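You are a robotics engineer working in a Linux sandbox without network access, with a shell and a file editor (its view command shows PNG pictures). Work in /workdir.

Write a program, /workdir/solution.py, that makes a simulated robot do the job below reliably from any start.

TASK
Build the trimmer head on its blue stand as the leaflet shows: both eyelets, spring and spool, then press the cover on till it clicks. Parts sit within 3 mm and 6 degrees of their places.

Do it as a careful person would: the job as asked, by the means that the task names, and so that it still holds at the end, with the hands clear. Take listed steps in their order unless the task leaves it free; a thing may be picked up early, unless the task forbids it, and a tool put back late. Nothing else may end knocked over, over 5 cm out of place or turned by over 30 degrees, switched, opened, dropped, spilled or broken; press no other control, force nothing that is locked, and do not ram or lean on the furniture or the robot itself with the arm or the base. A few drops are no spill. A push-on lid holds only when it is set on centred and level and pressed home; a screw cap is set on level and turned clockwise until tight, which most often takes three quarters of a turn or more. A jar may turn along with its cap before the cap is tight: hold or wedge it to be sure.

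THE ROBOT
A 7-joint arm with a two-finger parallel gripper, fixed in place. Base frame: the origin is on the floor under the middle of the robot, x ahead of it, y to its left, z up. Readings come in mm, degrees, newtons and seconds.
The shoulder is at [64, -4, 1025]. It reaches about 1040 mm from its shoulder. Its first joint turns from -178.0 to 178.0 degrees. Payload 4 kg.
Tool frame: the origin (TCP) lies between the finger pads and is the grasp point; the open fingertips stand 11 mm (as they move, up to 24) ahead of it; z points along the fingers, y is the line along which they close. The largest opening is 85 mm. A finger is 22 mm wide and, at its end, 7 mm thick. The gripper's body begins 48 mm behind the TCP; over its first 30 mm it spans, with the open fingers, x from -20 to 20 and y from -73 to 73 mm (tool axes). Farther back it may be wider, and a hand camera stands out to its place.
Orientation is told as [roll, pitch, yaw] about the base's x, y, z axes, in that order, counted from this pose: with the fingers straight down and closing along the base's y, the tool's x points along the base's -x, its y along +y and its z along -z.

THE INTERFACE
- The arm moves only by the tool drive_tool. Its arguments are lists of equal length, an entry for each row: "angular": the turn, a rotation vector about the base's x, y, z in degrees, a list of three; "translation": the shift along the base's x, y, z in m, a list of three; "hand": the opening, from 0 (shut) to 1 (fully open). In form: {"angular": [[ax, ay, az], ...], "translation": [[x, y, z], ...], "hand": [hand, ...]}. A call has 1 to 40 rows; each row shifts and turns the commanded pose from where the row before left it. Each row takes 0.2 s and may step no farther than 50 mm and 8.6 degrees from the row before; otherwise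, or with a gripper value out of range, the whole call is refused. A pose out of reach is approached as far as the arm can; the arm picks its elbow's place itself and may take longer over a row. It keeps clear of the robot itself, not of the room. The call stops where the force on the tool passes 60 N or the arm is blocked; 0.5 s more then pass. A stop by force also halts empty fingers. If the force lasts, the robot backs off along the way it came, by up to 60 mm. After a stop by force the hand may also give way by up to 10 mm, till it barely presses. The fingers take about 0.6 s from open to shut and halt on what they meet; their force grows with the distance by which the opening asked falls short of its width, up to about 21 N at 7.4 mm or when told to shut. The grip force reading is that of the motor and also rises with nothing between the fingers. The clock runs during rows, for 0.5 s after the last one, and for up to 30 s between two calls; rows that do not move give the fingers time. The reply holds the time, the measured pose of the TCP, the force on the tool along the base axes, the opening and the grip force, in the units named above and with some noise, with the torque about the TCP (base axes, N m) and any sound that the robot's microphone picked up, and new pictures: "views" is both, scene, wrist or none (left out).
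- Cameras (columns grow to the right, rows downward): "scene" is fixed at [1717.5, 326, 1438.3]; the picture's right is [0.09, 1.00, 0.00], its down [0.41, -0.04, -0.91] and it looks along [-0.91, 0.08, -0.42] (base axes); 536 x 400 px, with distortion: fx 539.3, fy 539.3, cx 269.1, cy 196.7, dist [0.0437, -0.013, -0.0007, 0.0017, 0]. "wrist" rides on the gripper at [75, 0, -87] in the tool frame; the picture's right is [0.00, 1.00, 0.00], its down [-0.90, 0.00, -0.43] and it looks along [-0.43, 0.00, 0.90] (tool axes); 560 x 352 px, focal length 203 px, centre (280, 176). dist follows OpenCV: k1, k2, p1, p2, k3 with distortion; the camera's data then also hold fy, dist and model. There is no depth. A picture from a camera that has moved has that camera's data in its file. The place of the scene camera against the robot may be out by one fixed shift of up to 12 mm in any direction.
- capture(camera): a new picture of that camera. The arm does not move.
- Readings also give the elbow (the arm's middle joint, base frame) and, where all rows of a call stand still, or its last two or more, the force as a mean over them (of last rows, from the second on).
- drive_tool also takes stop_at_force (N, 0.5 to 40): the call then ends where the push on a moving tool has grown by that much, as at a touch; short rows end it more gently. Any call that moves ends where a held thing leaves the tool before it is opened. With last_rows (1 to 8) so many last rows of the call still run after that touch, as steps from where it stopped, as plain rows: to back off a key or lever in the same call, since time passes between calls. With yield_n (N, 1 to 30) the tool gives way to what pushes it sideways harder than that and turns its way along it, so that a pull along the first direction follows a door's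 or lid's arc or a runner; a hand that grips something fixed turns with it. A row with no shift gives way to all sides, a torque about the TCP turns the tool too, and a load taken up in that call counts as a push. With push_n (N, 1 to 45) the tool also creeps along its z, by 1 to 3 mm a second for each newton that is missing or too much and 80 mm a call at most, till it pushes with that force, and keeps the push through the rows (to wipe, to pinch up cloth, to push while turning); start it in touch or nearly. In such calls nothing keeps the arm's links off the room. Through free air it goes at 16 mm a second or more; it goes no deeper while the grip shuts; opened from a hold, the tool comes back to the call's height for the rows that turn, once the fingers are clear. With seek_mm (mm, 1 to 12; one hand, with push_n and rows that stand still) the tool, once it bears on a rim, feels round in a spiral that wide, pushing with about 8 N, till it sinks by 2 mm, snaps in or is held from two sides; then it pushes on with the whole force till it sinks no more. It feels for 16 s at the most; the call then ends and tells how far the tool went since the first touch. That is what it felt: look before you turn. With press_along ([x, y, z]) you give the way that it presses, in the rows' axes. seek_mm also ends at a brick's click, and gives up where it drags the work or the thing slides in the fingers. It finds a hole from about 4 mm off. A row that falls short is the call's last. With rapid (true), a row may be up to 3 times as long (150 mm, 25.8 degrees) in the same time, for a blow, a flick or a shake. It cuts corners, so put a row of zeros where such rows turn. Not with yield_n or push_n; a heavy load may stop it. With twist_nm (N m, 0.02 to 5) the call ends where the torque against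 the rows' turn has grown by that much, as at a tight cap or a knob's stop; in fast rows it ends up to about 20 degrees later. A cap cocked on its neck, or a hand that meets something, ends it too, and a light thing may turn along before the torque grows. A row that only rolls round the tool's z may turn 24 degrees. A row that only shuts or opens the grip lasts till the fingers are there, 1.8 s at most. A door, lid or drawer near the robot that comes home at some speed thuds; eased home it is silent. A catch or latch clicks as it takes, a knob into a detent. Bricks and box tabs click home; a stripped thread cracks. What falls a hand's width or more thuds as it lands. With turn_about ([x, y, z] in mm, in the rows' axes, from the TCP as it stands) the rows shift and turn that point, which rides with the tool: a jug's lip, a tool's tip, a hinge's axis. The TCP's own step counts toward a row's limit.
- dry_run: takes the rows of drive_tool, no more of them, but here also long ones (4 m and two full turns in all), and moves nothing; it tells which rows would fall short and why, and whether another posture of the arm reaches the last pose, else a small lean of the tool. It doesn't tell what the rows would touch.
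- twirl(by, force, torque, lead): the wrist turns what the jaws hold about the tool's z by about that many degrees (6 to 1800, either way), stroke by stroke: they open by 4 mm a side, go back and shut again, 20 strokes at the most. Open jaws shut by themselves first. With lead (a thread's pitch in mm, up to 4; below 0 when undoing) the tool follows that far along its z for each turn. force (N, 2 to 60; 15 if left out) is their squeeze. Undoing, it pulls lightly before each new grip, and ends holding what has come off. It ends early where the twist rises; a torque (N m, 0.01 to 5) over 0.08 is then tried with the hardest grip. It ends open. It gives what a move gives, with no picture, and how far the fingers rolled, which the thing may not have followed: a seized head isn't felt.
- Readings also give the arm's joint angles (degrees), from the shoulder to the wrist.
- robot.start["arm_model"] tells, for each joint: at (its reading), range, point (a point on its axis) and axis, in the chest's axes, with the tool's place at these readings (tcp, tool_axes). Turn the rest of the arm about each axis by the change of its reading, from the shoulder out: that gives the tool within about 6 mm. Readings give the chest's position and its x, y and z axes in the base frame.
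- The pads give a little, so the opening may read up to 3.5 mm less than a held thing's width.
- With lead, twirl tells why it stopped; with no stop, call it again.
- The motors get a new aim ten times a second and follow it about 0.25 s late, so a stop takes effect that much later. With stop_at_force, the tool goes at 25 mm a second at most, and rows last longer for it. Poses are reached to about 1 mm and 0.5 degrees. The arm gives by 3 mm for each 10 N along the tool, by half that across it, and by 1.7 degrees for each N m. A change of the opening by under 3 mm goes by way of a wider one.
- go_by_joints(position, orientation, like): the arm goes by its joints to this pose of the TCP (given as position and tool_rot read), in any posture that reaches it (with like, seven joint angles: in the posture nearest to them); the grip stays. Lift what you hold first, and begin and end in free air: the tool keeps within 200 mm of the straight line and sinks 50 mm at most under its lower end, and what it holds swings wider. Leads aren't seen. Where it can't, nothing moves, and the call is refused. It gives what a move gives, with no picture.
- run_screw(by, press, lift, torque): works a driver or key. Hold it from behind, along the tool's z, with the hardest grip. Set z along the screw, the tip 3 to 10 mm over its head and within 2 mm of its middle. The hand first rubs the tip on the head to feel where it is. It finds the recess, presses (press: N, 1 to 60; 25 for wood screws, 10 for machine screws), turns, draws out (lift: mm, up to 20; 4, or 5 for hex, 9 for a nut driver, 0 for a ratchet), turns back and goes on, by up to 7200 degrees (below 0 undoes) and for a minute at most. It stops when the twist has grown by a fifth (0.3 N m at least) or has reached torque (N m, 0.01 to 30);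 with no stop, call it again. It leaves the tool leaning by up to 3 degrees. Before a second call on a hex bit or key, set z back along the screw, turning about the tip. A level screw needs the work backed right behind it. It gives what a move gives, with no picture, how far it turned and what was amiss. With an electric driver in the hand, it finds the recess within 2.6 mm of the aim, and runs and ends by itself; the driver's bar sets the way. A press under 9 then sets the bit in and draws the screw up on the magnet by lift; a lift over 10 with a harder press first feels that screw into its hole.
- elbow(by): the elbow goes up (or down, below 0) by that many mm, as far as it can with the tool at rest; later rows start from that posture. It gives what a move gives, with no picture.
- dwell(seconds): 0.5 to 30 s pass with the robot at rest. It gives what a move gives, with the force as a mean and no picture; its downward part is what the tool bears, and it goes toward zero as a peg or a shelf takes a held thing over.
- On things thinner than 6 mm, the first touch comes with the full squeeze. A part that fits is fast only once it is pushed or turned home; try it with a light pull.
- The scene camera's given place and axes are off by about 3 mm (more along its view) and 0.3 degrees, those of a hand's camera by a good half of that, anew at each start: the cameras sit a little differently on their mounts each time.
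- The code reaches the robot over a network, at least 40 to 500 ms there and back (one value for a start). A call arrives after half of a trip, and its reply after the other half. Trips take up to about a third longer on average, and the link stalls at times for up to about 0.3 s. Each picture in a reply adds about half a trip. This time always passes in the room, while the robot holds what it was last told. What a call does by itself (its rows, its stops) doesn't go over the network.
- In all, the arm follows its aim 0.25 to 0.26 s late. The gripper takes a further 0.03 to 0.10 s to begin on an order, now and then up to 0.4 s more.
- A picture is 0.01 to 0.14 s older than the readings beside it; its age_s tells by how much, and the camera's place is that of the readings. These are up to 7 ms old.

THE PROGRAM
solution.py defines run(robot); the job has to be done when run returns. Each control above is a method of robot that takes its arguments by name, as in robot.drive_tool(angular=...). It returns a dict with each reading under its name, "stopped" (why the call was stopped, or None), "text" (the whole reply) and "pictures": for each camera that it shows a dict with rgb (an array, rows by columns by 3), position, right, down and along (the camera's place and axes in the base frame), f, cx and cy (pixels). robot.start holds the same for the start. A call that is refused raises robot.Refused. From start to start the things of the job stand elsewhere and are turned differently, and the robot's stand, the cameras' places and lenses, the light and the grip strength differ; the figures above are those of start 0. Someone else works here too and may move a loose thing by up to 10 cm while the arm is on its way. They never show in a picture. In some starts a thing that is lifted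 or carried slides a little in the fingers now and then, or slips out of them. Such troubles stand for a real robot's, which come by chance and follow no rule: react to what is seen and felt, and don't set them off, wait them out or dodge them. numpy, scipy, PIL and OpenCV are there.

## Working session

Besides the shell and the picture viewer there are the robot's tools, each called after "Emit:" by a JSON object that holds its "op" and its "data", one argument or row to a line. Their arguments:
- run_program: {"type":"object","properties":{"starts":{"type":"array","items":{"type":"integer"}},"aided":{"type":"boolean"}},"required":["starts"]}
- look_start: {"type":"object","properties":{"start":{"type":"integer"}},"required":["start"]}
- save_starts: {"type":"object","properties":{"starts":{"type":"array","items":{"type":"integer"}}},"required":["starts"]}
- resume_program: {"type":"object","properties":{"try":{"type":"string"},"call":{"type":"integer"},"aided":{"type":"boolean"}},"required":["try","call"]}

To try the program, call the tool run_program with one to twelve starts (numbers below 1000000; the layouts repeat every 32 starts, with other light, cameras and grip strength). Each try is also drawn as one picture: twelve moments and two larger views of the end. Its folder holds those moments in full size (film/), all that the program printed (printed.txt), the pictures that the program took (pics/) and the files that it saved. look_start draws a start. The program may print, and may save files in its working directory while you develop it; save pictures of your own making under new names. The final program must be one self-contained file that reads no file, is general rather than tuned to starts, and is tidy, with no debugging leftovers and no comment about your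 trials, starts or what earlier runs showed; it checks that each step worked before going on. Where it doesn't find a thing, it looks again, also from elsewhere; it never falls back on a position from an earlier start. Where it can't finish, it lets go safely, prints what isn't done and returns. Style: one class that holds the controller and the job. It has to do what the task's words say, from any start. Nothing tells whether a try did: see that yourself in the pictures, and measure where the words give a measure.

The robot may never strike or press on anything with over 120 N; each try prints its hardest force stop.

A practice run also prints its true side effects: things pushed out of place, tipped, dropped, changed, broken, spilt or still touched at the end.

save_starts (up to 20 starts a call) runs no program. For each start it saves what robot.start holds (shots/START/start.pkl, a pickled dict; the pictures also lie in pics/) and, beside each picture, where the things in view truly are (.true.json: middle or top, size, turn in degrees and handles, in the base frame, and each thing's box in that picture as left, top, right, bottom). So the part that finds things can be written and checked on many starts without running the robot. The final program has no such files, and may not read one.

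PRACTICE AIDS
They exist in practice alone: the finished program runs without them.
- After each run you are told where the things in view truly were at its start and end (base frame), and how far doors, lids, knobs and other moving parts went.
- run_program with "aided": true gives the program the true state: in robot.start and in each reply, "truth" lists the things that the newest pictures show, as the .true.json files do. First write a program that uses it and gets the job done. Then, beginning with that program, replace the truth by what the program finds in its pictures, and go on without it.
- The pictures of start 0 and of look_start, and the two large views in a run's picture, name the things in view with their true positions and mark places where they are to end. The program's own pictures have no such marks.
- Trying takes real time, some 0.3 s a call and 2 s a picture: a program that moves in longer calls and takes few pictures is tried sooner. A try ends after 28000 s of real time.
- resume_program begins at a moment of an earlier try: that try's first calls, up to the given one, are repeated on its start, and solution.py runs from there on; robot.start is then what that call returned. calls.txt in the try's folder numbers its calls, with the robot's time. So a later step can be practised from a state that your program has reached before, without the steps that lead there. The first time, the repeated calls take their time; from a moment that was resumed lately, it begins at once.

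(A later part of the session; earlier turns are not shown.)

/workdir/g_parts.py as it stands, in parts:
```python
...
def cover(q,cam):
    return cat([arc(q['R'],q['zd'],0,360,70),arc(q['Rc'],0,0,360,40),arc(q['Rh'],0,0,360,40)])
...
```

View /workdir/v/a.png

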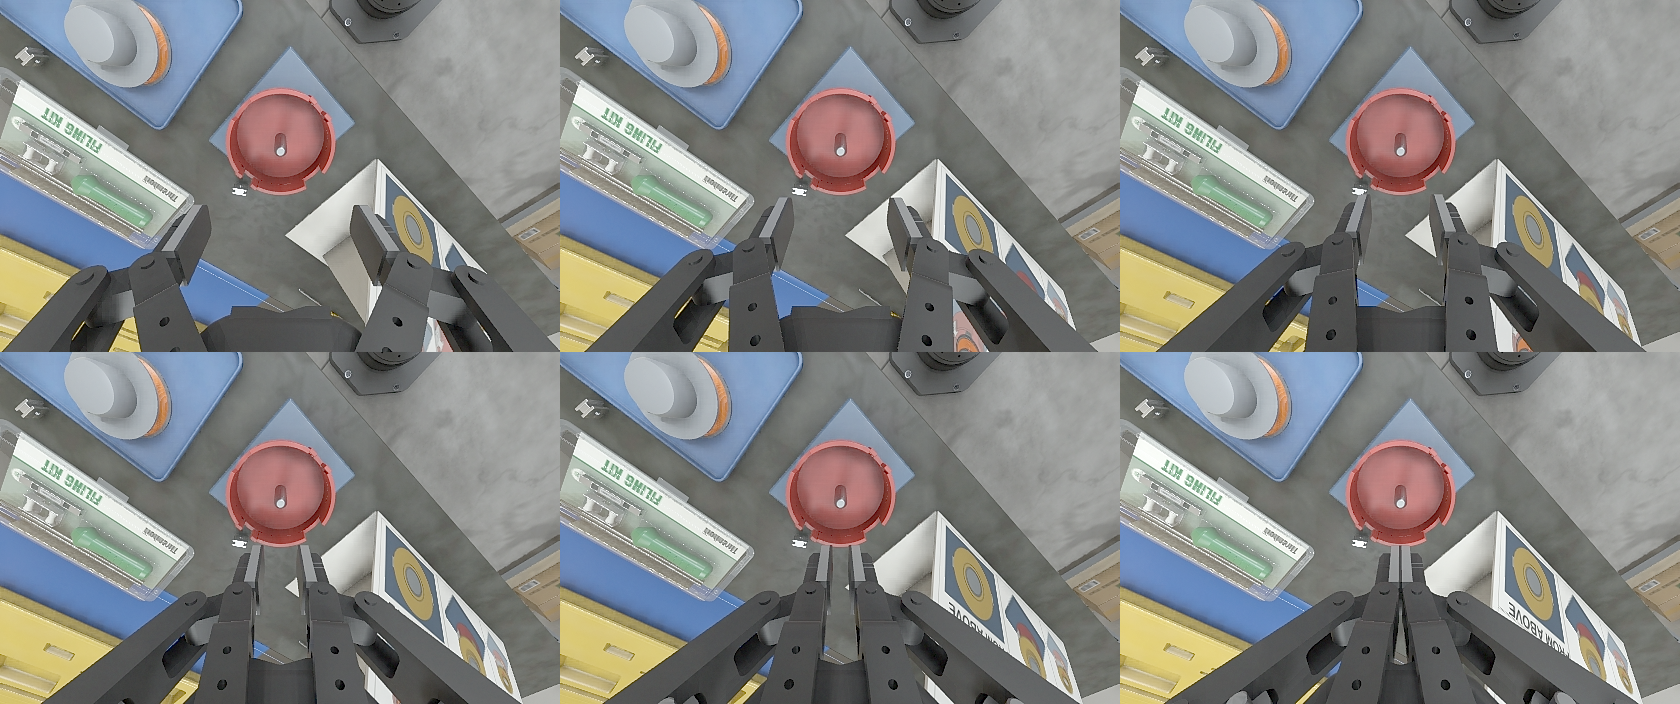

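View /workdir/v/b.png

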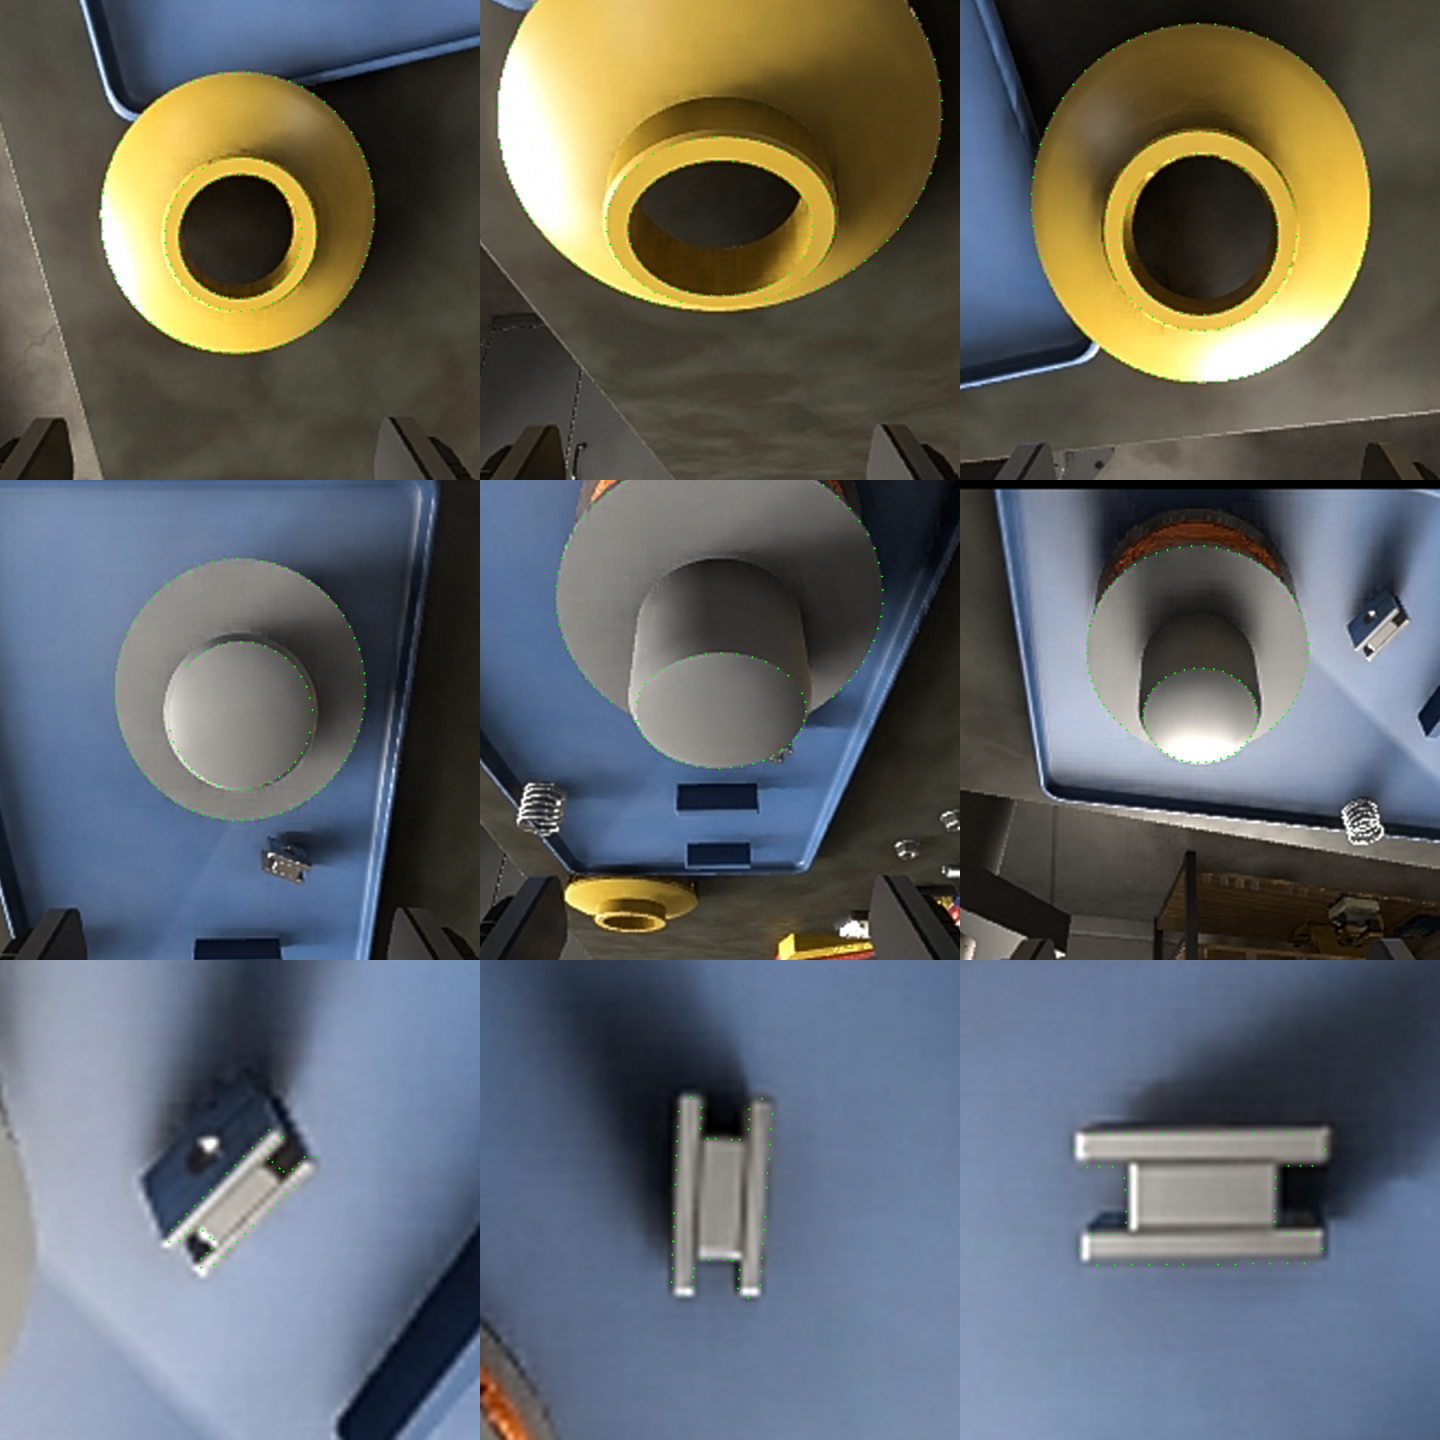

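```bash
cd /workdir; cat > lay.py <<'E'
import json,numpy as np
def truth(s):
    T={}
    for c in('scene','wrist'):
        for t in json.load(open(f'shots/{s}/pics/000_{c}.true.json'))['things']:
            if 'centre' in t: T[(t['name'],tuple(t['centre']))]=t
    return list(T.values())
if __name__=='__main__':
  for s in range(16):
    T=truth(s);g=lambda n:[t for t in T if n in t['name']]
    st=np.array(g('stand')[0]['centre'][:2]);o='%2d'%s
    uv=lambda c:np.array([(c[0]-c[1])*.7071,(c[0]+c[1])*.7071]).round().astype(int)
    o+=' st'+str(uv(st))
    for L in g('leaflet'):
        a=np.radians(L['yaw']);e=np.array([np.cos(a),np.sin(a)]);n=np.array([-e[1],e[0]])
        f=lambda c:((np.array(c[:2])-L['centre'][:2])@np.stack([e,n],1)-[210,0]).round().astype(int)
        o+=' leaf: st%s'%f(st)+''.join(' %s'%f(t['centre']) for t in g('eyelet')+g('spring') if f(t['centre'])[0]<150)
    for t in g('eyelet')+g('spring'):
        c=np.array(t['centre'][:2]);d=[(np.linalg.norm(c-u['centre'][:2])-r,n) for n,r in(('stand',55),('spool',42),('cover',55),('eyelet',10),('spring',10)) for u in g(n) if u is not t]
        o+=' | %s%s %s %d'%(t['name'][5],uv(c),min(d)[1],min(d)[0])
    print(o)
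E
python3 lay.py; grep -l -r '"top"' shots/*/pics/*.true.json | head -3; python3 -c "
import json
for t in json.load(open('/workdir/shots/15/pics/000_scene.true.json'))['things']+json.load(open('/workdir/shots/14/pics/000_scene.true.json'))['things']:
    if 'size' not in t: print(t)"
```

```text
 0 st[-26 695] | e[278 623] cover 48 | e[389 563] eyelet 116 | s[500 721] cover 145
 1 st[  3 520] | e[304 445] spool 83 | e[390 489] eyelet 86 | s[148 452] spool 64
 2 st[ 40 602] leaf: st[130 -31] [114  74] | e[ 28 708] stand 51 | e[308 722] cover 68 | s[303 588] cover 40
 3 st[112 631] | e[544 723] cover 120 | e[255 720] spool 72 | s[261 531] spool 101
 4 st[131 547] leaf: st[138 -78] | e[259 641] spool 73 | e[421 499] spool 79 | s[241 527] stand 57
 5 st[180 614] leaf: st[129  12] | e[316 678] eyelet 88 | e[290 583] stand 59 | s[617 685] cover 63
 6 st[ 58 477] leaf: st[118 -47] [88 97] | e[ 25 621] eyelet 72 | e[104 596] eyelet 72 | s[395 413] cover 127
 7 st[167 618] | e[115 510] stand 64 | e[242 460] stand 120 | s[545 511] cover 59
 8 st[ 13 610] leaf: st[112  74] [ 79 -29] | e[316 597] spool 31 | e[-25 509] stand 52 | s[383 486] cover 102
 9 st[ 35 628] leaf: st[172  43] | e[202 508] eyelet 52 | e[239 559] spool 39 | s[439 559] cover 72
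10 st[136 549] | e[166 414] stand 83 | e[468 495] spool 66 | s[ 64 441] stand 75
11 st[ 74 676] leaf: st[112  25] | e[221 572] spring 78 | e[221 701] spring 32 | s[211 660] eyelet 32
12 st[ 56 589] | e[201 649] spool 27 | e[430 741] cover 64 | s[407 535] cover 34
13 st[147 544] leaf: st[160  42] | e[371 621] spool 52 | e[351 460] spool 25 | s[135 453] stand 37
14 st[193 528] | e[314 622] spring 39 | e[440 407] spool 112 | s[308 573] eyelet 39
15 st[-153  595] | e[171 478] cover 68 | e[211 688] cover 101 | s[-42 626] stand 60
{'name': 'filing kit lid', 'centre': [763.0, 264.0, 826.0], 'handles': [[705.0, 211.0, 816.0]], 'moves': 'turns', 'axis': [-0.68, 0.74, 0.0], 'pivot': [818.0, 315.0, 816.0], 'now': -0.0, 'shut_open': [0.0, 120.0], 'box': [293, 178, 426, 267]}
{'name': 'left guide roller', 'centre': [815.0, 244.0, 809.0], 'moves': 'turns', 'axis': [0.74, 0.68, 0.0], 'pivot': [815.0, 244.0, 809.0], 'now': -36000.0, 'shut_open': [-36000.0, 36000.0], 'box': [377, 226, 386, 231]}
```

```bash
cd /workdir; mkdir -p src; cat > src/a_head.py <<'E'
"""Builds the trimmer head on its stand: eyelets, spring, spool, cover.

Lengths are in mm, angles in degrees; a pose is a 4 x 4 matrix in the base frame.
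"""
from types import SimpleNamespace

import cv2
import numpy as np
from scipy.spatial.transform import Rotation

UP = np.array([0.0, 0.0, 1.0])
HAND_DOWN = np.diag([-1.0, 1.0, -1.0])
CAMERA_IN_TOOL = np.array([75.0, 0.0, -87.0])
FULL_OPENING = 85.0

# Housing: origin in the middle of its rim, eyelet slots on x, cover notches on y.
RIM_HEIGHT, RIM_INNER, RIM_OUTER, HOUSING_DEPTH = 82.0, 50.0, 54.0, 37.0
SLOT_HALF, SLOT_DEPTH, POST_END, NOTCH_ANGLE = 6.6, 18.0, 13.0, 76.4
SLOT_RADIUS, SHAFT_RADIUS, SHAFT_TOP = 52.0, 6.0, 11.0
# The loose parts have their origin in the middle of their top.
EYELET_SIZE, WEB_SIZE = np.array([10.0, 20.0, 18.0]), np.array([5.0, 12.0])
SPRING_RADIUS, SPRING_HEIGHT = 10.7, 22.0
KNOB_RADIUS, FLANGE_RADIUS, FLANGE_DROP, SPOOL_HEIGHT = 20.0, 42.0, 28.4, 61.0
HOLE_RADIUS, COLLAR_RADIUS, DISC_RADIUS, DISC_DROP = 22.9, 28.0, 55.1, 17.8
COVER_HEIGHT, TAB_HALF = 36.0, 11.0


class TrimmerBuilder:
    """Holds the arm's controller, the vision and the job."""

    def __init__(self, robot):
        self.robot = robot
        self.reading = robot.start
        self.opening = FULL_OPENING
        self.camera_fix = np.zeros(6)
        self.sync_aim()

E
cat > src/b_geom.py <<'E'
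    # ------------------------------------------------------------ geometry

    @staticmethod
    def turned(vector):
        """Rotation matrix of a rotation vector."""
        return Rotation.from_rotvec(np.asarray(vector, float), degrees=True).as_matrix()

    @classmethod
    def pose(cls, position, yaw=0.0, axes=None):
        pose = np.eye(4)
        pose[:3, :3] = cls.turned(UP * yaw) if axes is None else axes
        pose[:3, 3] = position
        return pose

    @classmethod
    def tool_pose(cls, position, yaw, lean=(0, 0, 0)):
        """The hand points down, is turned by yaw and then leant by a rotation vector."""
        return cls.pose(position, axes=cls.turned(lean) @ cls.turned(UP * yaw) @ HAND_DOWN)

    @staticmethod
    def apply(pose, points):
        return np.asarray(points, float) @ pose[:3, :3].T + pose[:3, 3]

    @staticmethod
    def heading(vector):
        return float(np.degrees(np.arctan2(vector[1], vector[0])))

    @staticmethod
    def bearing(angle):
        return np.array([np.cos(np.radians(angle)), np.sin(np.radians(angle)), 0.0])

    @staticmethod
    def wrapped(angle, period=360.0):
        return (angle + period / 2) % period - period / 2

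    @staticmethod
    def lean_of(axis):
        """Rotation vector that takes the vertical to this axis."""
        cross = np.cross(UP, axis)
        size = np.linalg.norm(cross)
        return cross * np.degrees(np.arctan2(size, axis[2])) / max(size, 1e-9)

    @classmethod
    def yaw_and_lean(cls, tool):
        lean = cls.lean_of(-tool[:3, 2])
        return cls.heading(cls.turned(-lean) @ -tool[:3, 0]), lean

E
cat > src/c_motion.py <<'E'
    # -------------------------------------------------------------- motion

    @property
    def tool(self):
        axes = Rotation.from_euler("xyz", self.reading["tool_rot"], degrees=True).as_matrix()
        return self.pose(self.reading["position"], axes=axes @ HAND_DOWN)

    @property
    def position(self):
        return np.array(self.reading["position"], float)

    @property
    def force(self):
        return np.array(self.reading["ft_force"], float)

    @property
    def width(self):
        return float(self.reading["gripper_width"])

    def sync_aim(self):
        """Takes the measured pose as the commanded one; yaw counts the wrist's whole turns."""
        yaw, self.lean = self.yaw_and_lean(self.tool)
        joints = self.reading["joint angles"]
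        by_joints = joints[0] + joints[6] - 180.0
        self.yaw = by_joints + self.wrapped(yaw - by_joints)
        self.aim = self.position

    def wrist_yaw(self, position, yaw):
        """The same yaw, counted so that the last joint is within half a turn of its middle."""
        middle = self.heading(position) - 180.0
        return middle + self.wrapped(yaw - middle)

    def wrist_allows(self, position, yaw):
        return abs(self.wrapped(yaw - self.heading(position) + 180.0)) < 163.0

    def drive(self, position=None, yaw=None, lean=None, step=35.0, rest=0, **options):
        """Goes straight to a pose, then stands for `rest` rows. False if it was stopped."""
        position = self.aim if position is None else np.asarray(position, float)
        yaw = self.yaw if yaw is None else yaw
        lean = self.lean if lean is None else np.asarray(lean, float)
        turn = abs(yaw - self.yaw) + np.linalg.norm(lean - self.lean)
        count = int(np.ceil(max(np.linalg.norm(position - self.aim) / step, turn / 8.0)))
        shares = [k / max(count, 1) for k in range(count + 1)] + [1.0] * max(rest, count == 0)
        poses = [self.tool_pose(self.aim + s * (position - self.aim),
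                                self.yaw + s * (yaw - self.yaw),
                                self.lean + s * (lean - self.lean)) for s in shares]
        shifts = [((b - a)[:3, 3] / 1000.0).tolist() for a, b in zip(poses, poses[1:])]
        turns = [Rotation.from_matrix(b[:3, :3] @ a[:3, :3].T).as_rotvec(degrees=True)
                 .round(6).tolist() for a, b in zip(poses, poses[1:])]
        for first in range(0, len(shifts), 40):
            rows = slice(first, first + 40)
            self.reading = self.robot.drive_tool(
                angular=turns[rows], translation=shifts[rows],
                hand=[self.opening / FULL_OPENING] * len(shifts[rows]), **options)
            if self.reading["stopped"]:
                self.sync_aim()
                return False
        self.aim, self.yaw, self.lean = position, yaw, lean
        return True

    def shift(self, by, **options):
        return self.drive(self.aim + by, **options)

    def set_opening(self, opening):
        self.opening = float(np.clip(opening, 0.0, FULL_OPENING))
        self.drive(rest=2)

    def bear(self):
        """Mean force on the resting tool."""
        self.drive(rest=4)
        return self.force

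E
cat > src/d_vision.py <<'E'
    # -------------------------------------------------------------- vision

    def snap(self):
        """A wrist picture of the resting arm."""
        self.drive(rest=2, views="wrist")
        return self.view_of(self.reading["pictures"]["wrist"], self.tool, self.width)

    def view_of(self, picture, tool, width):
        axes = np.stack([picture["right"], picture["down"], picture["along"]], 1)
        view = SimpleNamespace(
            image=cv2.GaussianBlur(picture["rgb"].astype(np.float32), (0, 0), 0.6),
            camera=self.pose(picture["position"], axes=Rotation.from_matrix(axes).as_matrix()),
            focal=picture["f"], centre=np.array([picture["cx"], picture["cy"]]) - 0.5,
            tool=tool, width=width)
        hidden = np.zeros(view.image.shape[:2], np.uint8)
        for corners in self.finger_hulls(width):
            pixels = self.project(view, self.apply(tool, corners))
            cv2.fillConvexPoly(hidden, cv2.convexHull(np.round(pixels).astype(np.int32)), 1)
        view.clear = cv2.dilate(hidden, np.ones((3, 3), np.uint8)) == 0
        view.clear[:2] = view.clear[300:] = view.clear[:, :2] = view.clear[:, -2:] = False
        return view

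    @staticmethod
    def tip_reach(width):
        """How far the fingertips stand ahead of the TCP at this opening."""
        return -32.0 + np.sqrt(57.1 ** 2 - (min(width, FULL_OPENING) / 2 - 4.9) ** 2)

    @classmethod
    def finger_hulls(cls, width):
        """Convex pieces of both fingers and the palm, as corner points in the tool frame."""
        tip, face = cls.tip_reach(width), width / 2
        pad = [(11, face, tip), (11, face + 7.5, tip), (11, face, tip - 38),
               (11, face + 14, tip - 38)]
        knuckle = [(14, face, tip - 36), (14, face + 15, tip - 36), (14, face + 33, tip - 48),
                   (14, face, tip - 60)]
        link = [(14, face + 33, tip - 48), (20, face + 2, tip - 44), (14, 65 + face / 8, -66),
                (20, 5, -66)]
        palm = [(20, 0, -47), (20, 30, -47), (37, 0, -68), (37, 30, -68)]
        return [np.array([(x * front, y * side, z) for x, y, z in piece for front in (1, -1)])
                for piece in (pad, knuckle, link, palm) for side in (1, -1)]

    def camera_of(self, view, fix=None):
        fix = self.camera_fix if fix is None else fix
        return view.camera @ self.pose(fix[:3], axes=self.turned(fix[3:]))

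    def project(self, view, points, fix=None):
        camera = self.camera_of(view, fix)
        local = (np.asarray(points, float) - camera[:3, 3]) @ camera[:3, :3]
        return view.centre + view.focal * local[..., :2] / np.maximum(local[..., 2:], 1.0)

    def on_level(self, view, pixel, height):
        """Where the ray through a pixel meets a level plane."""
        camera = self.camera_of(view)
        ray = camera[:3, :3] @ np.append((pixel - view.centre) / view.focal, 1.0)
        return camera[:3, 3] + ray * (height - camera[2, 3]) / min(ray[2], -1e-3)

    @staticmethod
    def sample(image, pixels, mode=cv2.INTER_LINEAR):
        pixels = np.atleast_2d(pixels.T).T.astype(np.float32)
        grid = pixels if pixels.ndim == 3 else pixels[:, None]
        values = cv2.remap(image, grid[..., 0], grid[..., 1], mode)
        return values if pixels.ndim == 3 else values[:, 0]

    def in_clear(self, view, pixels):
        return self.sample(view.clear.view(np.uint8), pixels, cv2.INTER_NEAREST) > 0

    def find_edges(self, view, pixels, normals, reach):
        """Offset along each normal of the clearest edge nearby, and its contrast."""
        offsets = np.arange(-reach - 1, reach + 1.01, 0.25)
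        across = pixels[:, None] + normals[:, None] * offsets[:, None]
        along = normals[:, None, ::-1] * [0.8, -0.8]
        profile = sum(self.sample(view.image, across + k * along, cv2.INTER_CUBIC)
                      for k in (-1, 0, 1)) / 3
        slope = np.linalg.norm(profile[:, 4:] - profile[:, :-4], axis=2)
        before, middle, after = slope[:, :-2], slope[:, 1:-1], slope[:, 2:]
        offsets = offsets[3:-3]
        merit = middle * ((middle >= before) & (middle > after)) \
            * np.exp(-0.5 * (offsets / reach) ** 2)
        best = np.arange(len(pixels)), merit.argmax(1)
        bend = before[best] - 2 * middle[best] + after[best] - 1e-6
        fine = 0.125 * np.clip((before[best] - after[best]) / bend, -1, 1)
        return offsets[best[1]] + fine, middle[best] * (merit[best] > 0)

    def match(self, model, pose, view, reach):
        """Pairs the visible edge points of a model with edges in a picture."""
        eye = self.apply(np.linalg.inv(pose), self.camera_of(view)[:3, 3])
        points, tangents = model(eye)
        pixels = self.project(view, self.apply(pose, points))
        along = self.project(view, self.apply(pose, points + 0.1 * tangents)) - pixels
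        normals = along[:, ::-1] * [-1, 1] / (np.linalg.norm(along, axis=1)[:, None] + 1e-9)
        offsets, contrast = self.find_edges(view, pixels, normals, reach)
        seen = self.in_clear(view, pixels)
        return SimpleNamespace(view=view, points=points[seen], normals=normals[seen],
                               pixels=(pixels + normals * offsets[:, None])[seen],
                               offsets=offsets[seen], found=contrast[seen] > 3.0)

    def fit(self, model, pose, views, freedom, reaches=(4, 3, 2, 1.5), calibrate=False):
        """Moves a model's edges onto those in the pictures.

        `freedom` is how far the pose may be off along and about its own axes (0: fixed).
        Gives the pose and the share of its visible edge points that lie on an edge.
        """
        spread = np.concatenate([freedom, np.array([2, 2, 2, 0.2, 0.2, 0.2]) * calibrate])
        free = np.flatnonzero(spread)
        state = np.concatenate([np.zeros(6), self.camera_fix])

        def moved(state):
            return pose @ self.pose(state[:3], axes=self.turned(state[3:6]))

        def misses(state, matches):
            placed = moved(state)
            return np.concatenate([
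                ((self.project(m.view, self.apply(placed, m.points), state[6:]) - m.pixels)
                 * m.normals).sum(1)[m.found] for m in matches])

        for reach in reaches:
            matches = [self.match(model, moved(state), view, reach) for view in views]
            for _ in range(4):
                miss = misses(state, matches)
                slopes = np.stack([(misses(state + 1e-3 * np.eye(12)[k], matches) - miss) / 1e-3
                                   for k in free], 1)
                weighted = slopes.T / (1 + (miss / (0.25 * reach)) ** 2)
                prior = 1.0 / spread[free] ** 2
                state[free] -= np.linalg.solve(weighted @ slopes + np.diag(prior),
                                               weighted @ miss + prior * state[free])
            self.camera_fix = state[6:].copy()
        return moved(state), self.support(model, moved(state), views)

    def support(self, model, pose, views):
        matches = [self.match(model, pose, view, 2.5) for view in views]
        hits = np.concatenate([m.found & (abs(m.offsets) < 0.8) for m in matches])
        return hits.sum() / max(len(hits), 20)

E
cat > src/e_models.py <<'E'
    # -------------------------------------------------- edges of the parts

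    @staticmethod
    def line(start, end, count):
        start, end = np.array(start, float), np.array(end, float)
        shares = np.arange(1, count + 1)[:, None] / (count + 1)
        return np.stack([start + shares * (end - start),
                         np.tile((end - start) / np.linalg.norm(end - start), (count, 1))])

    @staticmethod
    def arc(radius, height, count, first=0.0, last=360.0):
        angle = np.radians(first + (last - first) * (np.arange(count) + 0.5) / count)
        cos, sin, zero = np.cos(angle), np.sin(angle), np.zeros(count)
        return np.stack([np.stack([radius * cos, radius * sin, zero + height], 1),
                         np.stack([-sin, cos, zero], 1)])

    @staticmethod
    def mirrored(quarter):
        quarter = np.concatenate(quarter, 1)
        return np.concatenate([quarter * [x, y, 1] for x in (1, -1) for y in (1, -1)], 1)

    @staticmethod
    def unhidden(edges, eye, solid, depth):
        """The edge points from which the way to the eye does not pass through the solid."""
        way = eye - edges[0]
        way /= np.linalg.norm(way, axis=1)[:, None]
        path = edges[0][:, None] + way[:, None] * np.linspace(1.0, depth, 40)[:, None]
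        x, y, z = abs(path[..., 0]), abs(path[..., 1]), path[..., 2]
        return edges[:, ~solid(x, y, z, np.hypot(x, y)).any(1)]

    def rim_edges(self, _eye):
        return np.concatenate([self.arc(RIM_OUTER, 0, 72), self.arc(RIM_INNER, 0, 72)], 1)

    def housing_edges(self, eye):
        notch = self.bearing(NOTCH_ANGLE)
        quarter = [self.line(RIM_INNER * notch, RIM_OUTER * notch, 3),
                   self.line((RIM_INNER, SLOT_HALF, 0), (RIM_OUTER, SLOT_HALF, 0), 3)]
        for radius in (RIM_INNER, RIM_OUTER):
            quarter += [self.arc(radius, 0, 20, 17, NOTCH_ANGLE - 2),
                        self.line((radius, SLOT_HALF, 0), (radius, POST_END, 0), 3),
                        self.arc(radius, -SLOT_DEPTH, 4, NOTCH_ANGLE + 3, 90)]

        def solid(x, y, z, radius):
            wall = (abs(radius - SLOT_RADIUS) < 1.7) & (y > SLOT_HALF) & (x > 12.5) & (z < -0.3)
            return wall | ((radius < SHAFT_RADIUS + 2) & (z < SHAFT_TOP + 2))
        return self.unhidden(self.mirrored(quarter), eye, solid, 100.0)

    def eyelet_edges(self, _eye):
        (thick, long, _), (groove, web) = EYELET_SIZE / 2, WEB_SIZE / 2
        return self.mirrored([self.line((thick, -0.5, 0), (thick, long, 0), 6),
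                              self.line((groove, web, 0), (groove, long, 0), 2),
                              self.line((groove, long, 0), (thick, long, 0), 2),
                              self.line((-0.5, web, 0), (groove, web, 0), 2)])

    def spool_edges(self, eye):
        edges = np.concatenate([self.arc(KNOB_RADIUS, 0, 36),
                                self.arc(FLANGE_RADIUS, -FLANGE_DROP, 72)], 1)
        return self.unhidden(edges, eye, lambda x, y, z, radius:
                             (radius < KNOB_RADIUS + 3) & (z < -0.1), 50.0)

    def cover_edges(self, eye):
        edges = np.concatenate([self.arc(HOLE_RADIUS, 0, 48), self.arc(COLLAR_RADIUS, 0, 24),
                                self.arc(DISC_RADIUS, -DISC_DROP, 90)], 1)
        return self.unhidden(edges, eye, lambda x, y, z, radius:
                             (radius < COLLAR_RADIUS + 3) & (z < -0.1), 40.0)

E
cat > src/dev.py <<'E'

import pickle
class Dev(TrimmerBuilder):
    def __init__(s,robot):
        super().__init__(robot); s.log=[]; s.tag=''
    def snap(s):
        v=super().snap()
        s.log.append(dict(name=s.tag,pic=s.reading['pictures']['wrist'],tool=s.tool,w=s.width,fix=s.camera_fix.copy(),t=s.reading['clock'],truth=s.reading.get('truth')))
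        return v
    def save(s): pickle.dump(s.log,open('log.pkl','wb'))
    def say(s,t=''):
        l=s.reading; ex=[x for x in l['text'].split('\n') if x.split(':')[0] not in('clock','position','tool_rot','ft_force','torque','gripper_width','finger_force','joint angles','elbow','chest position','chest axes') and not x.startswith('joints allow')]
        print(t,l['clock'],l['position'],l['tool_rot'],'F',l['ft_force'],'w',l['gripper_width'],l['finger_force'],l['stopped'] or '',' | '.join(ex)[:300])
E
cat > src/exp1.py <<'E'
def run(robot):
    b=Dev(robot)
    try: job(b)
    finally: b.save()
def job(b):
    np.set_printoptions(precision=2,suppress=True)
    T=b.robot.start['truth']; T=T['things'] if isinstance(T,dict) else T
    th=lambda n:[t for t in T if n in t['name']]
    def look(pt,yaw,h,ahead=0,lean=(0,0,0),via=None):
        cam=np.array(pt)+UP*h-b.bearing(yaw)*ahead
        p=cam-b.tool_pose([0,0,0],yaw,lean)[:3,:3]@CAMERA_IN_TOOL
        y=b.wrist_yaw(p,yaw)
        if via: b.drive([*b.aim[:2],max(via,b.aim[2])]); b.drive([*p[:2],max(via,p[2])],y,lean)
        b.drive(p,y,lean); return b.snap()
    st=th('stand')[0]; H=b.pose(st['centre'][:2]+[882],st['yaw']); c=H[:3,3]
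    b.tag='house'; az=b.heading(c)
    V=[look(c,az-a,140,35,via=950) for a in(45,135,225,315)]
    V+=[look(c,az-330,140,80,lean=-b.bearing(az+120)*20),look(c,az-30,140,80,lean=-b.bearing(az+60)*20)]
    H,s=b.fit(b.housing_edges,H,V,[5,5,5,0,0,5],(6,4,3,2,1.5),calibrate=True); print(H[:3,3],b.heading(H[:3,0]),s,b.camera_fix)
    hy=b.heading(H[:3,0]); c=H[:3,3]
    def trim(goal,tol=.25,n=8):
        for i in range(n):
            e=goal-b.position; print('   trim',e)
            if np.linalg.norm(e[:2])<tol and abs(e[2])<1: break
            b.shift(e*.7,rest=2)
    for k,e in enumerate(th('eyelet')[::-1]):
        b.tag='eye'; E=b.pose(np.array(e['centre'])+[-1,0,9],e['yaw']); b.set_opening(24)
        ys=[y for y in(e['yaw']+90,e['yaw']-90) if b.wrist_allows(E[:3,3],y)]; y=ys[0]
        V=[look(E[:3,3],y,135,0,via=950),look(E[:3,3],y,135,75)]
        E,s=b.fit(b.eyelet_edges,E,V,[3,3,1,0,0,4],(3,2,1.5)); print('eye',E[:3,3],b.heading(E[:3,0]),s)
        y=b.yaw+b.wrapped(b.heading(E[:3,0])+90-b.yaw,180)
        g=E[:3,3]+UP*(b.tip_reach(10)-12)
        b.drive(g+UP*16,y); trim(g+UP*16,.5,3); b.shift(-UP*16,step=8,stop_at_force=6); b.say('down'); trim(g,.4,4)
        b.set_opening(0); b.say('grip'); b.tag='held'; b.snap()
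        G=np.linalg.inv(b.tool)@E; print(G); G[1,3]=0
        b.drive([*b.aim[:2],950]); b.say('up'); b.snap()
        slot=b.apply(H,[SLOT_RADIUS*(1-2*k),0,0])
        y=[b.wrist_yaw(slot,hy+a) for a in(90,-90) if b.wrist_allows(slot,hy+a)][0]
        g=slot+UP*(18+3)-b.tool_pose([0,0,0],y)[:3,:3]@G[:3,3]
        b.drive([*g[:2],950],y); b.drive(g+UP*4); b.snap(); b.shift(-UP*4,step=2,rest=2); trim(g); b.say('hover'); b.snap()
        b.shift(-UP*8,step=1,stop_at_force=4); b.say('touch'); print(b.position-g)
        if b.position[2]>g[2]-5.5:
            b.reading=b.robot.drive_tool(angular=[[0,0,0]]*3,translation=[[0,0,0]]*3,hand=[0]*3,push_n=10,seek_mm=3); b.sync_aim(); b.say('seek'); print(b.position-g)
        b.shift(-UP*22,step=2,stop_at_force=10); b.say('seat'); print(b.position-g); b.snap()
        b.set_opening(20); b.say('open'); b.drive([*b.aim[:2],950]); b.snap()
    b.tag='spring'; S=np.array(th('spring')[0]['centre'])+[-1,0,11]; b.set_opening(36); y=b.heading(S)-90
    look(S,y,130,0,via=950);look(S,y,130,75)
    b.drive(S+UP*(b.tip_reach(21)-15),step=10,stop_at_force=6); b.set_opening(0); b.say('grip'); G=b.position-S; b.drive([*b.aim[:2],960]); b.snap()
    b.drive([*c[:2],960]); g=c+UP*(SHAFT_TOP+22+3)+G; b.drive(g); trim(g,.6,3); b.snap(); b.shift(-UP*55,step=3,stop_at_force=5); b.say('seat'); print(b.position-G-c)
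    b.set_opening(34); b.drive([*b.aim[:2],960]); b.snap()
    b.tag='spool'; P=b.pose(np.array(th('spool')[0]['centre'])+[-1,0,30]); b.set_opening(60); y=b.heading(P[:3,3])-90
    V=[look(P[:3,3],y,135,0,via=960),look(P[:3,3],y,135,75)]
    P,s=b.fit(b.spool_edges,P,V,[3,3,3,0,0,0]); print('spool',P[:3,3],s)
    b.drive(P[:3,3]+UP*(b.tip_reach(42)-22),step=10,stop_at_force=6); b.set_opening(0); b.say('grip'); b.drive([*b.aim[:2],975]); G=np.eye(4); v=b.snap()
    P[:3,3]=b.position-UP*(b.tip_reach(42)-22); P,s=b.fit(b.spool_edges,P,[v],[2,2,2,2,2,0]); G=b.position-P[:3,3]; print(G,b.lean_of(P[:3,2]),s)
    b.drive([*c[:2],975]); g=c+UP*(SHAFT_TOP+61+3)+G; b.drive(g); trim(g,.5,4); b.snap(); b.shift(-UP*55,step=3,stop_at_force=5); b.say('seat'); print(b.position-G-c)
    for i in range(3): b.shift(-UP*1.5,rest=3); b.say('more')
    b.shift(UP*4.5); b.set_opening(60); b.drive([*b.aim[:2],975]); v=b.snap()
    P,s=b.fit(b.spool_edges,b.pose(c+UP*30),[v],[2,2,5,2,2,0],(6,4,2,1.5)); print('spool in',P[:3,3]-c,s)
    b.tag='cover'; t=th('cover')[0]; C=b.pose(np.array(t['centre'])+[-1,0,18],t['yaw']); b.set_opening(80)
    V=[look(C[:3,3],t['yaw']+a,135,120,via=975) for a in(0,-45,-90,-270)]+[look(C[:3,3],t['yaw']-90,135,40)]
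    C,s=b.fit(b.cover_edges,C,V,[3,3,3,5,5,0]); print('cover',C[:3,3],b.lean_of(C[:3,2]),s)
    b.drive(C[:3,3]+UP*40); b.drive(C[:3,3]+UP*(b.tip_reach(58)-12),step=10,stop_at_force=6); b.say('down'); b.set_opening(0); b.say('grip'); C=np.linalg.inv(b.tool)@C; b.drive([*b.aim[:2],975]); v=b.snap()
    C,s=b.fit(b.cover_edges,b.tool@C,[v],[2,2,2,2,2,0]); G=np.linalg.inv(b.tool)@C; print(G,s)
    y=[b.wrist_yaw(c,hy+a) for a in(90,-90) if b.wrist_allows(c,hy+a)][0]
    g=c+UP*(30+36)-b.tool_pose([0,0,0],y)[:3,:3]@G[:3,3]
    b.drive([*g[:2],975],y); b.drive(g); trim(g,.5,4); b.snap(); b.shift(-UP*55,step=3,stop_at_force=5); b.say('touch'); print((b.tool@G)[:3,3]-c); b.snap()
    for i in range(12):
        b.shift(-UP*1.5,rest=3); b.say('more')
        if b.force[2]>40: break
    b.snap(); b.shift(UP*5); b.set_opening(80); b.drive([*b.aim[:2],975]); v=b.snap()
    C,s=b.fit(b.cover_edges,b.pose(c+UP*22),[v],[2,2,5,2,2,0],(6,4,2,1.5)); print('cover on',C[:3,3]-c,b.lean_of(C[:3,2]),s)
E
cat src/[a-e]_*.py src/dev.py src/exp1.py > solution.py
```

```text
(no output)
```

Emit:
{"op": "run_program", "data": {
  "starts": [0],
  "aided": true
}}

```text
start 0: the program ran to its end; ended at 285 s after 176 calls; force stops 0; side effects: none; picture: runs/006_start0/film.png
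truly, at the start (base frame, mm): trimmer head stand middle [473.0, 510.0, 846.0], turned 156.0 degrees; line eyelet middle [637.0, 244.0, 813.0], turned -2.0 degrees; line eyelet middle [673.0, 123.0, 809.0], turned 154.0 degrees; feed spring middle [863.0, 156.0, 811.0], turned -70.0 degrees; line spool middle [626.0, 367.0, 835.0], turned 135.0 degrees; head cover middle [724.0, 300.0, 821.0], turned 131.0 degrees
truly, at the end (base frame, mm): trimmer head stand middle [263.0, 679.0, 846.0], turned -172.0 degrees; line eyelet middle [315.0, 686.0, 873.0], turned -173.0 degrees; line eyelet middle [212.0, 672.0, 873.0], turned -172.0 degrees; feed spring middle [863.0, 156.0, 811.0], turned -70.0 degrees; line spool middle [472.0, 507.0, 831.0], turned 135.0 degrees; head cover middle [724.0, 300.0, 821.0], turned 131.0 degrees; file handle middle [714.0, 557.0, 814.0], turned -48.0 degrees; filing kit lid middle [728.0, 512.0, 826.0], turned to -0.0 degrees (shut 0.0, open 120.0); filing kit pack middle [728.0, 512.0, 808.0], turned -47.0 degrees; round file middle [765.0, 536.0, 812.0], turned 133.0 degrees; round file middle [770.0, 541.0, 812.0], turned 133.0 degrees; flat file middle [780.0, 542.0, 817.0], turned -47.0 degrees; depth gauge middle [767.0, 464.0, 805.0], turned -45.0 degrees; left guide roller middle [780.0, 492.0, 809.0], turned to -36000.0 degrees (shut -36000.0, open 36000.0); roller guide middle [789.0, 482.0, 808.0], turned -47.0 degrees; right guide roller middle [799.0, 471.0, 809.0], turned to -36000.0 degrees (shut -36000.0, open 36000.0)
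truly, parts that move: filing kit lid turns from 0 (shut) to 120 (open) degrees: -0 at the start, -0 to -0 on the way, -0 at the end; left guide roller turns from -36000 (shut) to 36000 (open) degrees: -36000 at the start, -36000 to -36000 on the way, -36000 at the end; right guide roller turns from -36000 (shut) to 36000 (open) degrees: -36000 at the start, -36000 to -36000 on the way, -36000 at the end; stump vice thumb screw turns from -3600 (shut) to 0 (open) degrees: -0 at the start, -0 to -0 on the way, -0 at the end
  ]
more 191.0 [472.2, 508.3, 900.2] [0.2, 0.4, -59.6] F [-0.1, 0.5, -1.3] w 42.3 20.6  mean force: [0.22, -0.08, -0.65]
more 192.5 [471.3, 508.7, 898.7] [0.2, 0.4, -59.6] F [0.1, 0.4, -0.8] w 42.3 20.5  mean force: [0.15, 0.22, -0.64]
more 193.9 [471.4, 508.8, 896.7] [0.2, 0.4, -59.6] F [0.0, -0.7, -0.9] w 42.3 20.1  mean force: [-0.11, -0.02, -0.82]
spool in [-0.21  0.63 27.42] 0.1388888888888889
cover [722.7  303.05 839.09] [-6.12 -2.28  0.  ] 0.8914027149321267
down 237.7 [598.3, 359.1, 846.3] [-0.5, 0.3, 24.4] F [-0.1, -0.3, 0.3] w 80.1 0.0  
grip 239.3 [598.3, 359.0, 846.2] [-0.5, 0.3, 24.4] F [0.3, -0.1, -0.9] w 0.0 16.9  mean force: [0.14, 0.1, -0.12]
[[   0.29    0.96   -0.    -89.72]
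 [   0.95   -0.28    0.12 -103.1 ]
 [   0.12   -0.04   -0.99    6.88]
 [   0.      0.      0.      1.  ]] 0.1935483870967742
   trim [84.8  32.38  2.18]
   trim [73.6  29.78  2.58]
   trim [72.7  29.68  2.78]
   trim [70.3  29.28  3.58]
touch 260.0 [533.0, 522.6, 896.8] [-1.2, 0.8, 158.6] F [-1.2, 0.1, 0.4] w 0.0 16.7  
[ 14.85 141.01   8.73]
more 262.6 [533.2, 522.5, 894.8] [-1.3, 0.8, 158.6] F [0.7, 0.0, -0.2] w 0.0 16.3  mean force: [0.14, -0.09, -0.37]
more 264.1 [533.0, 522.6, 893.7] [-1.3, 0.8, 158.5] F [0.5, 0.5, 0.2] w 0.0 17.5  mean force: [-0.06, -0.07, 0.08]
more 265.5 [533.2, 522.6, 892.8] [-1.3, 0.8, 158.5] F [-0.1, -0.7, 0.1] w 0.0 17.1  mean force: [-0.33, 0.01, -0.12]
more 266.9 [533.1, 522.6, 890.7] [-1.3, 0.8, 158.6] F [0.0, 0.3, 0.5] w 0.0 17.0  mean force: [-0.3, 0.19, 0.04]
more 268.4 [533.4, 522.3, 888.8] [-1.3, 0.8, 158.5] F [-0.5, -0.9, 0.0] w 0.0 16.7  mean force: [0.34, 0.42, 0.1]
more 269.8 [533.1, 522.4, 886.6] [-1.3, 0.8, 158.5] F [0.2, 0.8, 0.4] w 0.0 17.4  mean force: [0.07, 0.0, -0.06]
more 271.2 [533.3, 522.2, 885.3] [-1.3, 0.8, 158.5] F [-0.2, -0.1, -0.1] w 0.0 17.4  mean force: [0.32, -0.03, -0.08]
more 272.7 [533.4, 522.2, 884.2] [-1.3, 0.8, 158.5] F [0.0, -0.7, -0.2] w 0.0 16.4  mean force: [-0.12, 0.18, 0.0]
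more 274.1 [532.9, 522.3, 882.9] [-1.3, 0.8, 158.5] F [-0.7, -0.8, -0.9] w 0.0 16.5  mean force: [-0.06, -0.12, 0.0]
more 275.6 [532.1, 522.4, 880.9] [-1.3, 0.8, 158.6] F [-0.4, 0.3, -1.1] w 0.0 17.9  mean force: [-0.09, 0.2, 0.06]
more 277.0 [532.1, 522.3, 879.1] [-1.3, 0.8, 158.5] F [0.1, 0.0, 0.3] w 0.0 16.6  mean force: [-0.15, -0.04, -0.33]
more 278.5 [532.0, 522.2, 878.2] [-1.3, 0.8, 158.5] F [1.0, 0.8, -1.3] w 0.0 17.2  mean force: [-0.39, 0.03, 0.0]
cover on [-0.04 -1.14 24.5 ] [-0.56 -0.73  0.  ] 0.11510791366906475
```

```bash
cd /workdir; head -75 runs/006_start0/printed.txt | cut -c1-260 | grep -v '^ \[\|^\[\['
```

```text
[472.35 510.4  882.1 ] 156.32861308467682 0.9624739402362752 [ 0.94 -0.67 -2.93  0.04 -0.03 -0.02]
eye [672.28 123.54 817.54] 153.91865586228718 1.0
   trim [-0.72 -2.86  0.24]
   trim [-0.12 -0.46 -0.26]
down 52.7 [672.0, 124.3, 829.6] [-0.1, -0.1, -116.0] F [-0.2, -0.3, 0.9] w 23.5 0.2  
   trim [ 0.28 -0.76  1.04]
   trim [0.48 0.14 0.14]
   trim [ 0.28  0.14 -0.96]
grip 56.5 [672.0, 123.4, 831.6] [-0.1, -0.1, -116.0] F [-0.3, 0.2, -0.1] w 10.0 21.0  mean force: [0.04, -0.34, 0.1]
up 59.0 [672.0, 124.1, 950.1] [-0.1, -0.2, -116.0] F [-0.1, -0.9, 0.1] w 10.0 20.7  
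   trim [-0.28 -3.37  0.36]
   trim [-0.18 -0.97  0.06]
   trim [ 0.02  0.13 -0.84]
hover 69.7 [424.6, 530.9, 918.0] [0.0, 0.1, -113.8] F [-0.2, 0.2, 0.1] w 10.0 21.2  mean force: [-0.09, -0.16, -0.19]
touch 73.0 [424.6, 530.3, 909.4] [0.2, 0.1, -113.8] F [2.5, -1.2, 0.7] w 10.0 20.5  
[-0.02 -0.73 -7.76]
seat 76.0 [424.9, 530.9, 895.6] [0.0, 0.0, -113.8] F [1.0, 0.0, 0.0] w 10.0 21.0 stopped in row 11: the force on the tool changed by as much as was asked; the commanded pose now lies on the row's line, as far along as the tool got stopped in row 11: the force 
[  0.28  -0.13 -21.56]
open 78.3 [423.6, 530.8, 895.8] [0.1, 0.1, -113.8] F [-0.1, 0.2, -0.1] w 20.1 0.1  mean force: [0.44, -0.24, -0.07]
eye [636.72 245.24 821.33] -2.7922384995438576 1.0
   trim [ 0.42  1.34 -0.57]
   trim [-0.08 -0.66 -0.47]
   trim [0.22 0.14 0.33]
down 96.8 [636.8, 245.4, 833.7] [-0.2, 0.0, 87.3] F [-0.4, -0.5, 0.1] w 24.0 0.1  
   trim [-0.08 -0.16  0.73]
grip 98.2 [636.8, 245.4, 833.7] [-0.2, 0.0, 87.4] F [-0.3, 0.5, 0.2] w 10.0 20.7  mean force: [-0.06, 0.04, -0.08]
up 100.8 [637.2, 244.6, 951.2] [0.0, 0.1, 87.3] F [-0.4, 0.8, -1.8] w 10.0 20.6  
   trim [ 1.91 -0.02 -0.53]
   trim [ 0.51  0.18 -0.13]
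   trim [-0.19  0.18  0.27]
   trim [-0.29  0.18  0.07]
   trim [-0.29  0.28  0.17]
   trim [ 0.61  0.18 -0.03]
   trim [-0.29 -0.72  0.37]
   trim [0.71 0.08 0.27]
hover 120.0 [520.2, 489.9, 916.3] [0.0, 0.0, -113.7] F [0.6, -0.6, 0.2] w 10.0 21.0  mean force: [0.03, 0.17, 0.0]
touch 123.4 [520.7, 489.3, 909.8] [0.0, 0.0, -113.7] F [-0.3, -2.9, 2.3] w 10.0 20.9  
[ 0.79 -0.08 -5.77]
seat 126.5 [519.9, 488.5, 893.4] [0.0, -0.1, -113.7] F [-1.3, -3.3, 1.6] w 10.0 20.6 stopped in row 11: the force on the tool changed by as much as was asked; the commanded pose now lies on the row's line, as far along as the tool got stopped in row 11: the fo
[ -0.01  -0.88 -22.17]
open 128.8 [520.8, 489.2, 893.5] [0.0, -0.1, -113.7] F [-0.1, 0.7, 0.1] w 20.2 0.0  mean force: [0.04, -0.25, 0.24]
grip 143.8 [680.2, 362.5, 858.5] [0.2, 0.2, -96.9] F [0.3, 0.1, 0.0] w 0.0 16.3  mean force: [-0.01, 0.43, 0.19]
   trim [-53.15  56.3   64.1 ]
   trim [-42.95  51.1   63.9 ]
   trim [-42.75  50.9   63.6 ]
seat 159.1 [328.3, 668.6, 899.4] [1.5, 1.3, -97.5] F [0.3, -1.1, 0.2] w 0.0 15.3 stopped in row 3: the force on the tool changed by as much as was asked; the commanded pose now lies on the row's line, as far along as the tool got stopped in row 3: the force on
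[ 37.75 -48.3  -19.2 ]
spool [626.94 367.88 864.44] 0.9047619047619048
grip 178.8 [625.2, 367.4, 857.8] [0.1, 0.4, -59.6] F [1.0, -0.4, 6.2] w 42.3 20.7  mean force: [0.56, -0.07, 4.38]
[-0.06 -0.67 -0.3 ] [ 0.15 -0.09  0.  ] 0.3384615384615385
   trim [ 0.29 -0.27 -0.8 ]
seat 189.6 [471.0, 509.5, 901.8] [0.2, 0.4, -59.6] F [0.0, -0.1, -1.5] w 42.3 20.5  
[-1.29 -0.23 20.  ]
more 191.0 [472.2, 508.3, 900.2] [0.2, 0.4, -59.6] F [-0.1, 0.5, -1.3] w 42.3 20.6  mean force: [0.22, -0.08, -0.65]
more 192.5 [471.3, 508.7, 898.7] [0.2, 0.4, -59.6] F [0.1, 0.4, -0.8] w 42.3 20.5  mean force: [0.15, 0.22, -0.64]
more 193.9 [471.4, 508.8, 896.7] [0.2, 0.4, -59.6] F [0.0, -0.7, -0.9] w 42.3 20.1  mean force: [-0.11, -0.02, -0.82]
spool in [-0.21  0.63 27.42] 0.1388888888888889
cover [722.7  303.05 839.09] [-6.12 -2.28  0.  ] 0.8914027149321267
down 237.7 [598.3, 359.1, 846.3] [-0.5, 0.3, 24.4] F [-0.1, -0.3, 0.3] w 80.1 0.0  
grip 239.3 [598.3, 359.0, 846.2] [-0.5, 0.3, 24.4] F [0.3, -0.1, -0.9] w 0.0 16.9  mean force: [0.14, 0.1, -0.12]
   trim [84.8  32.38  2.18]
   trim [73.6  29.78  2.58]
   trim [72.7  29.68  2.78]
```

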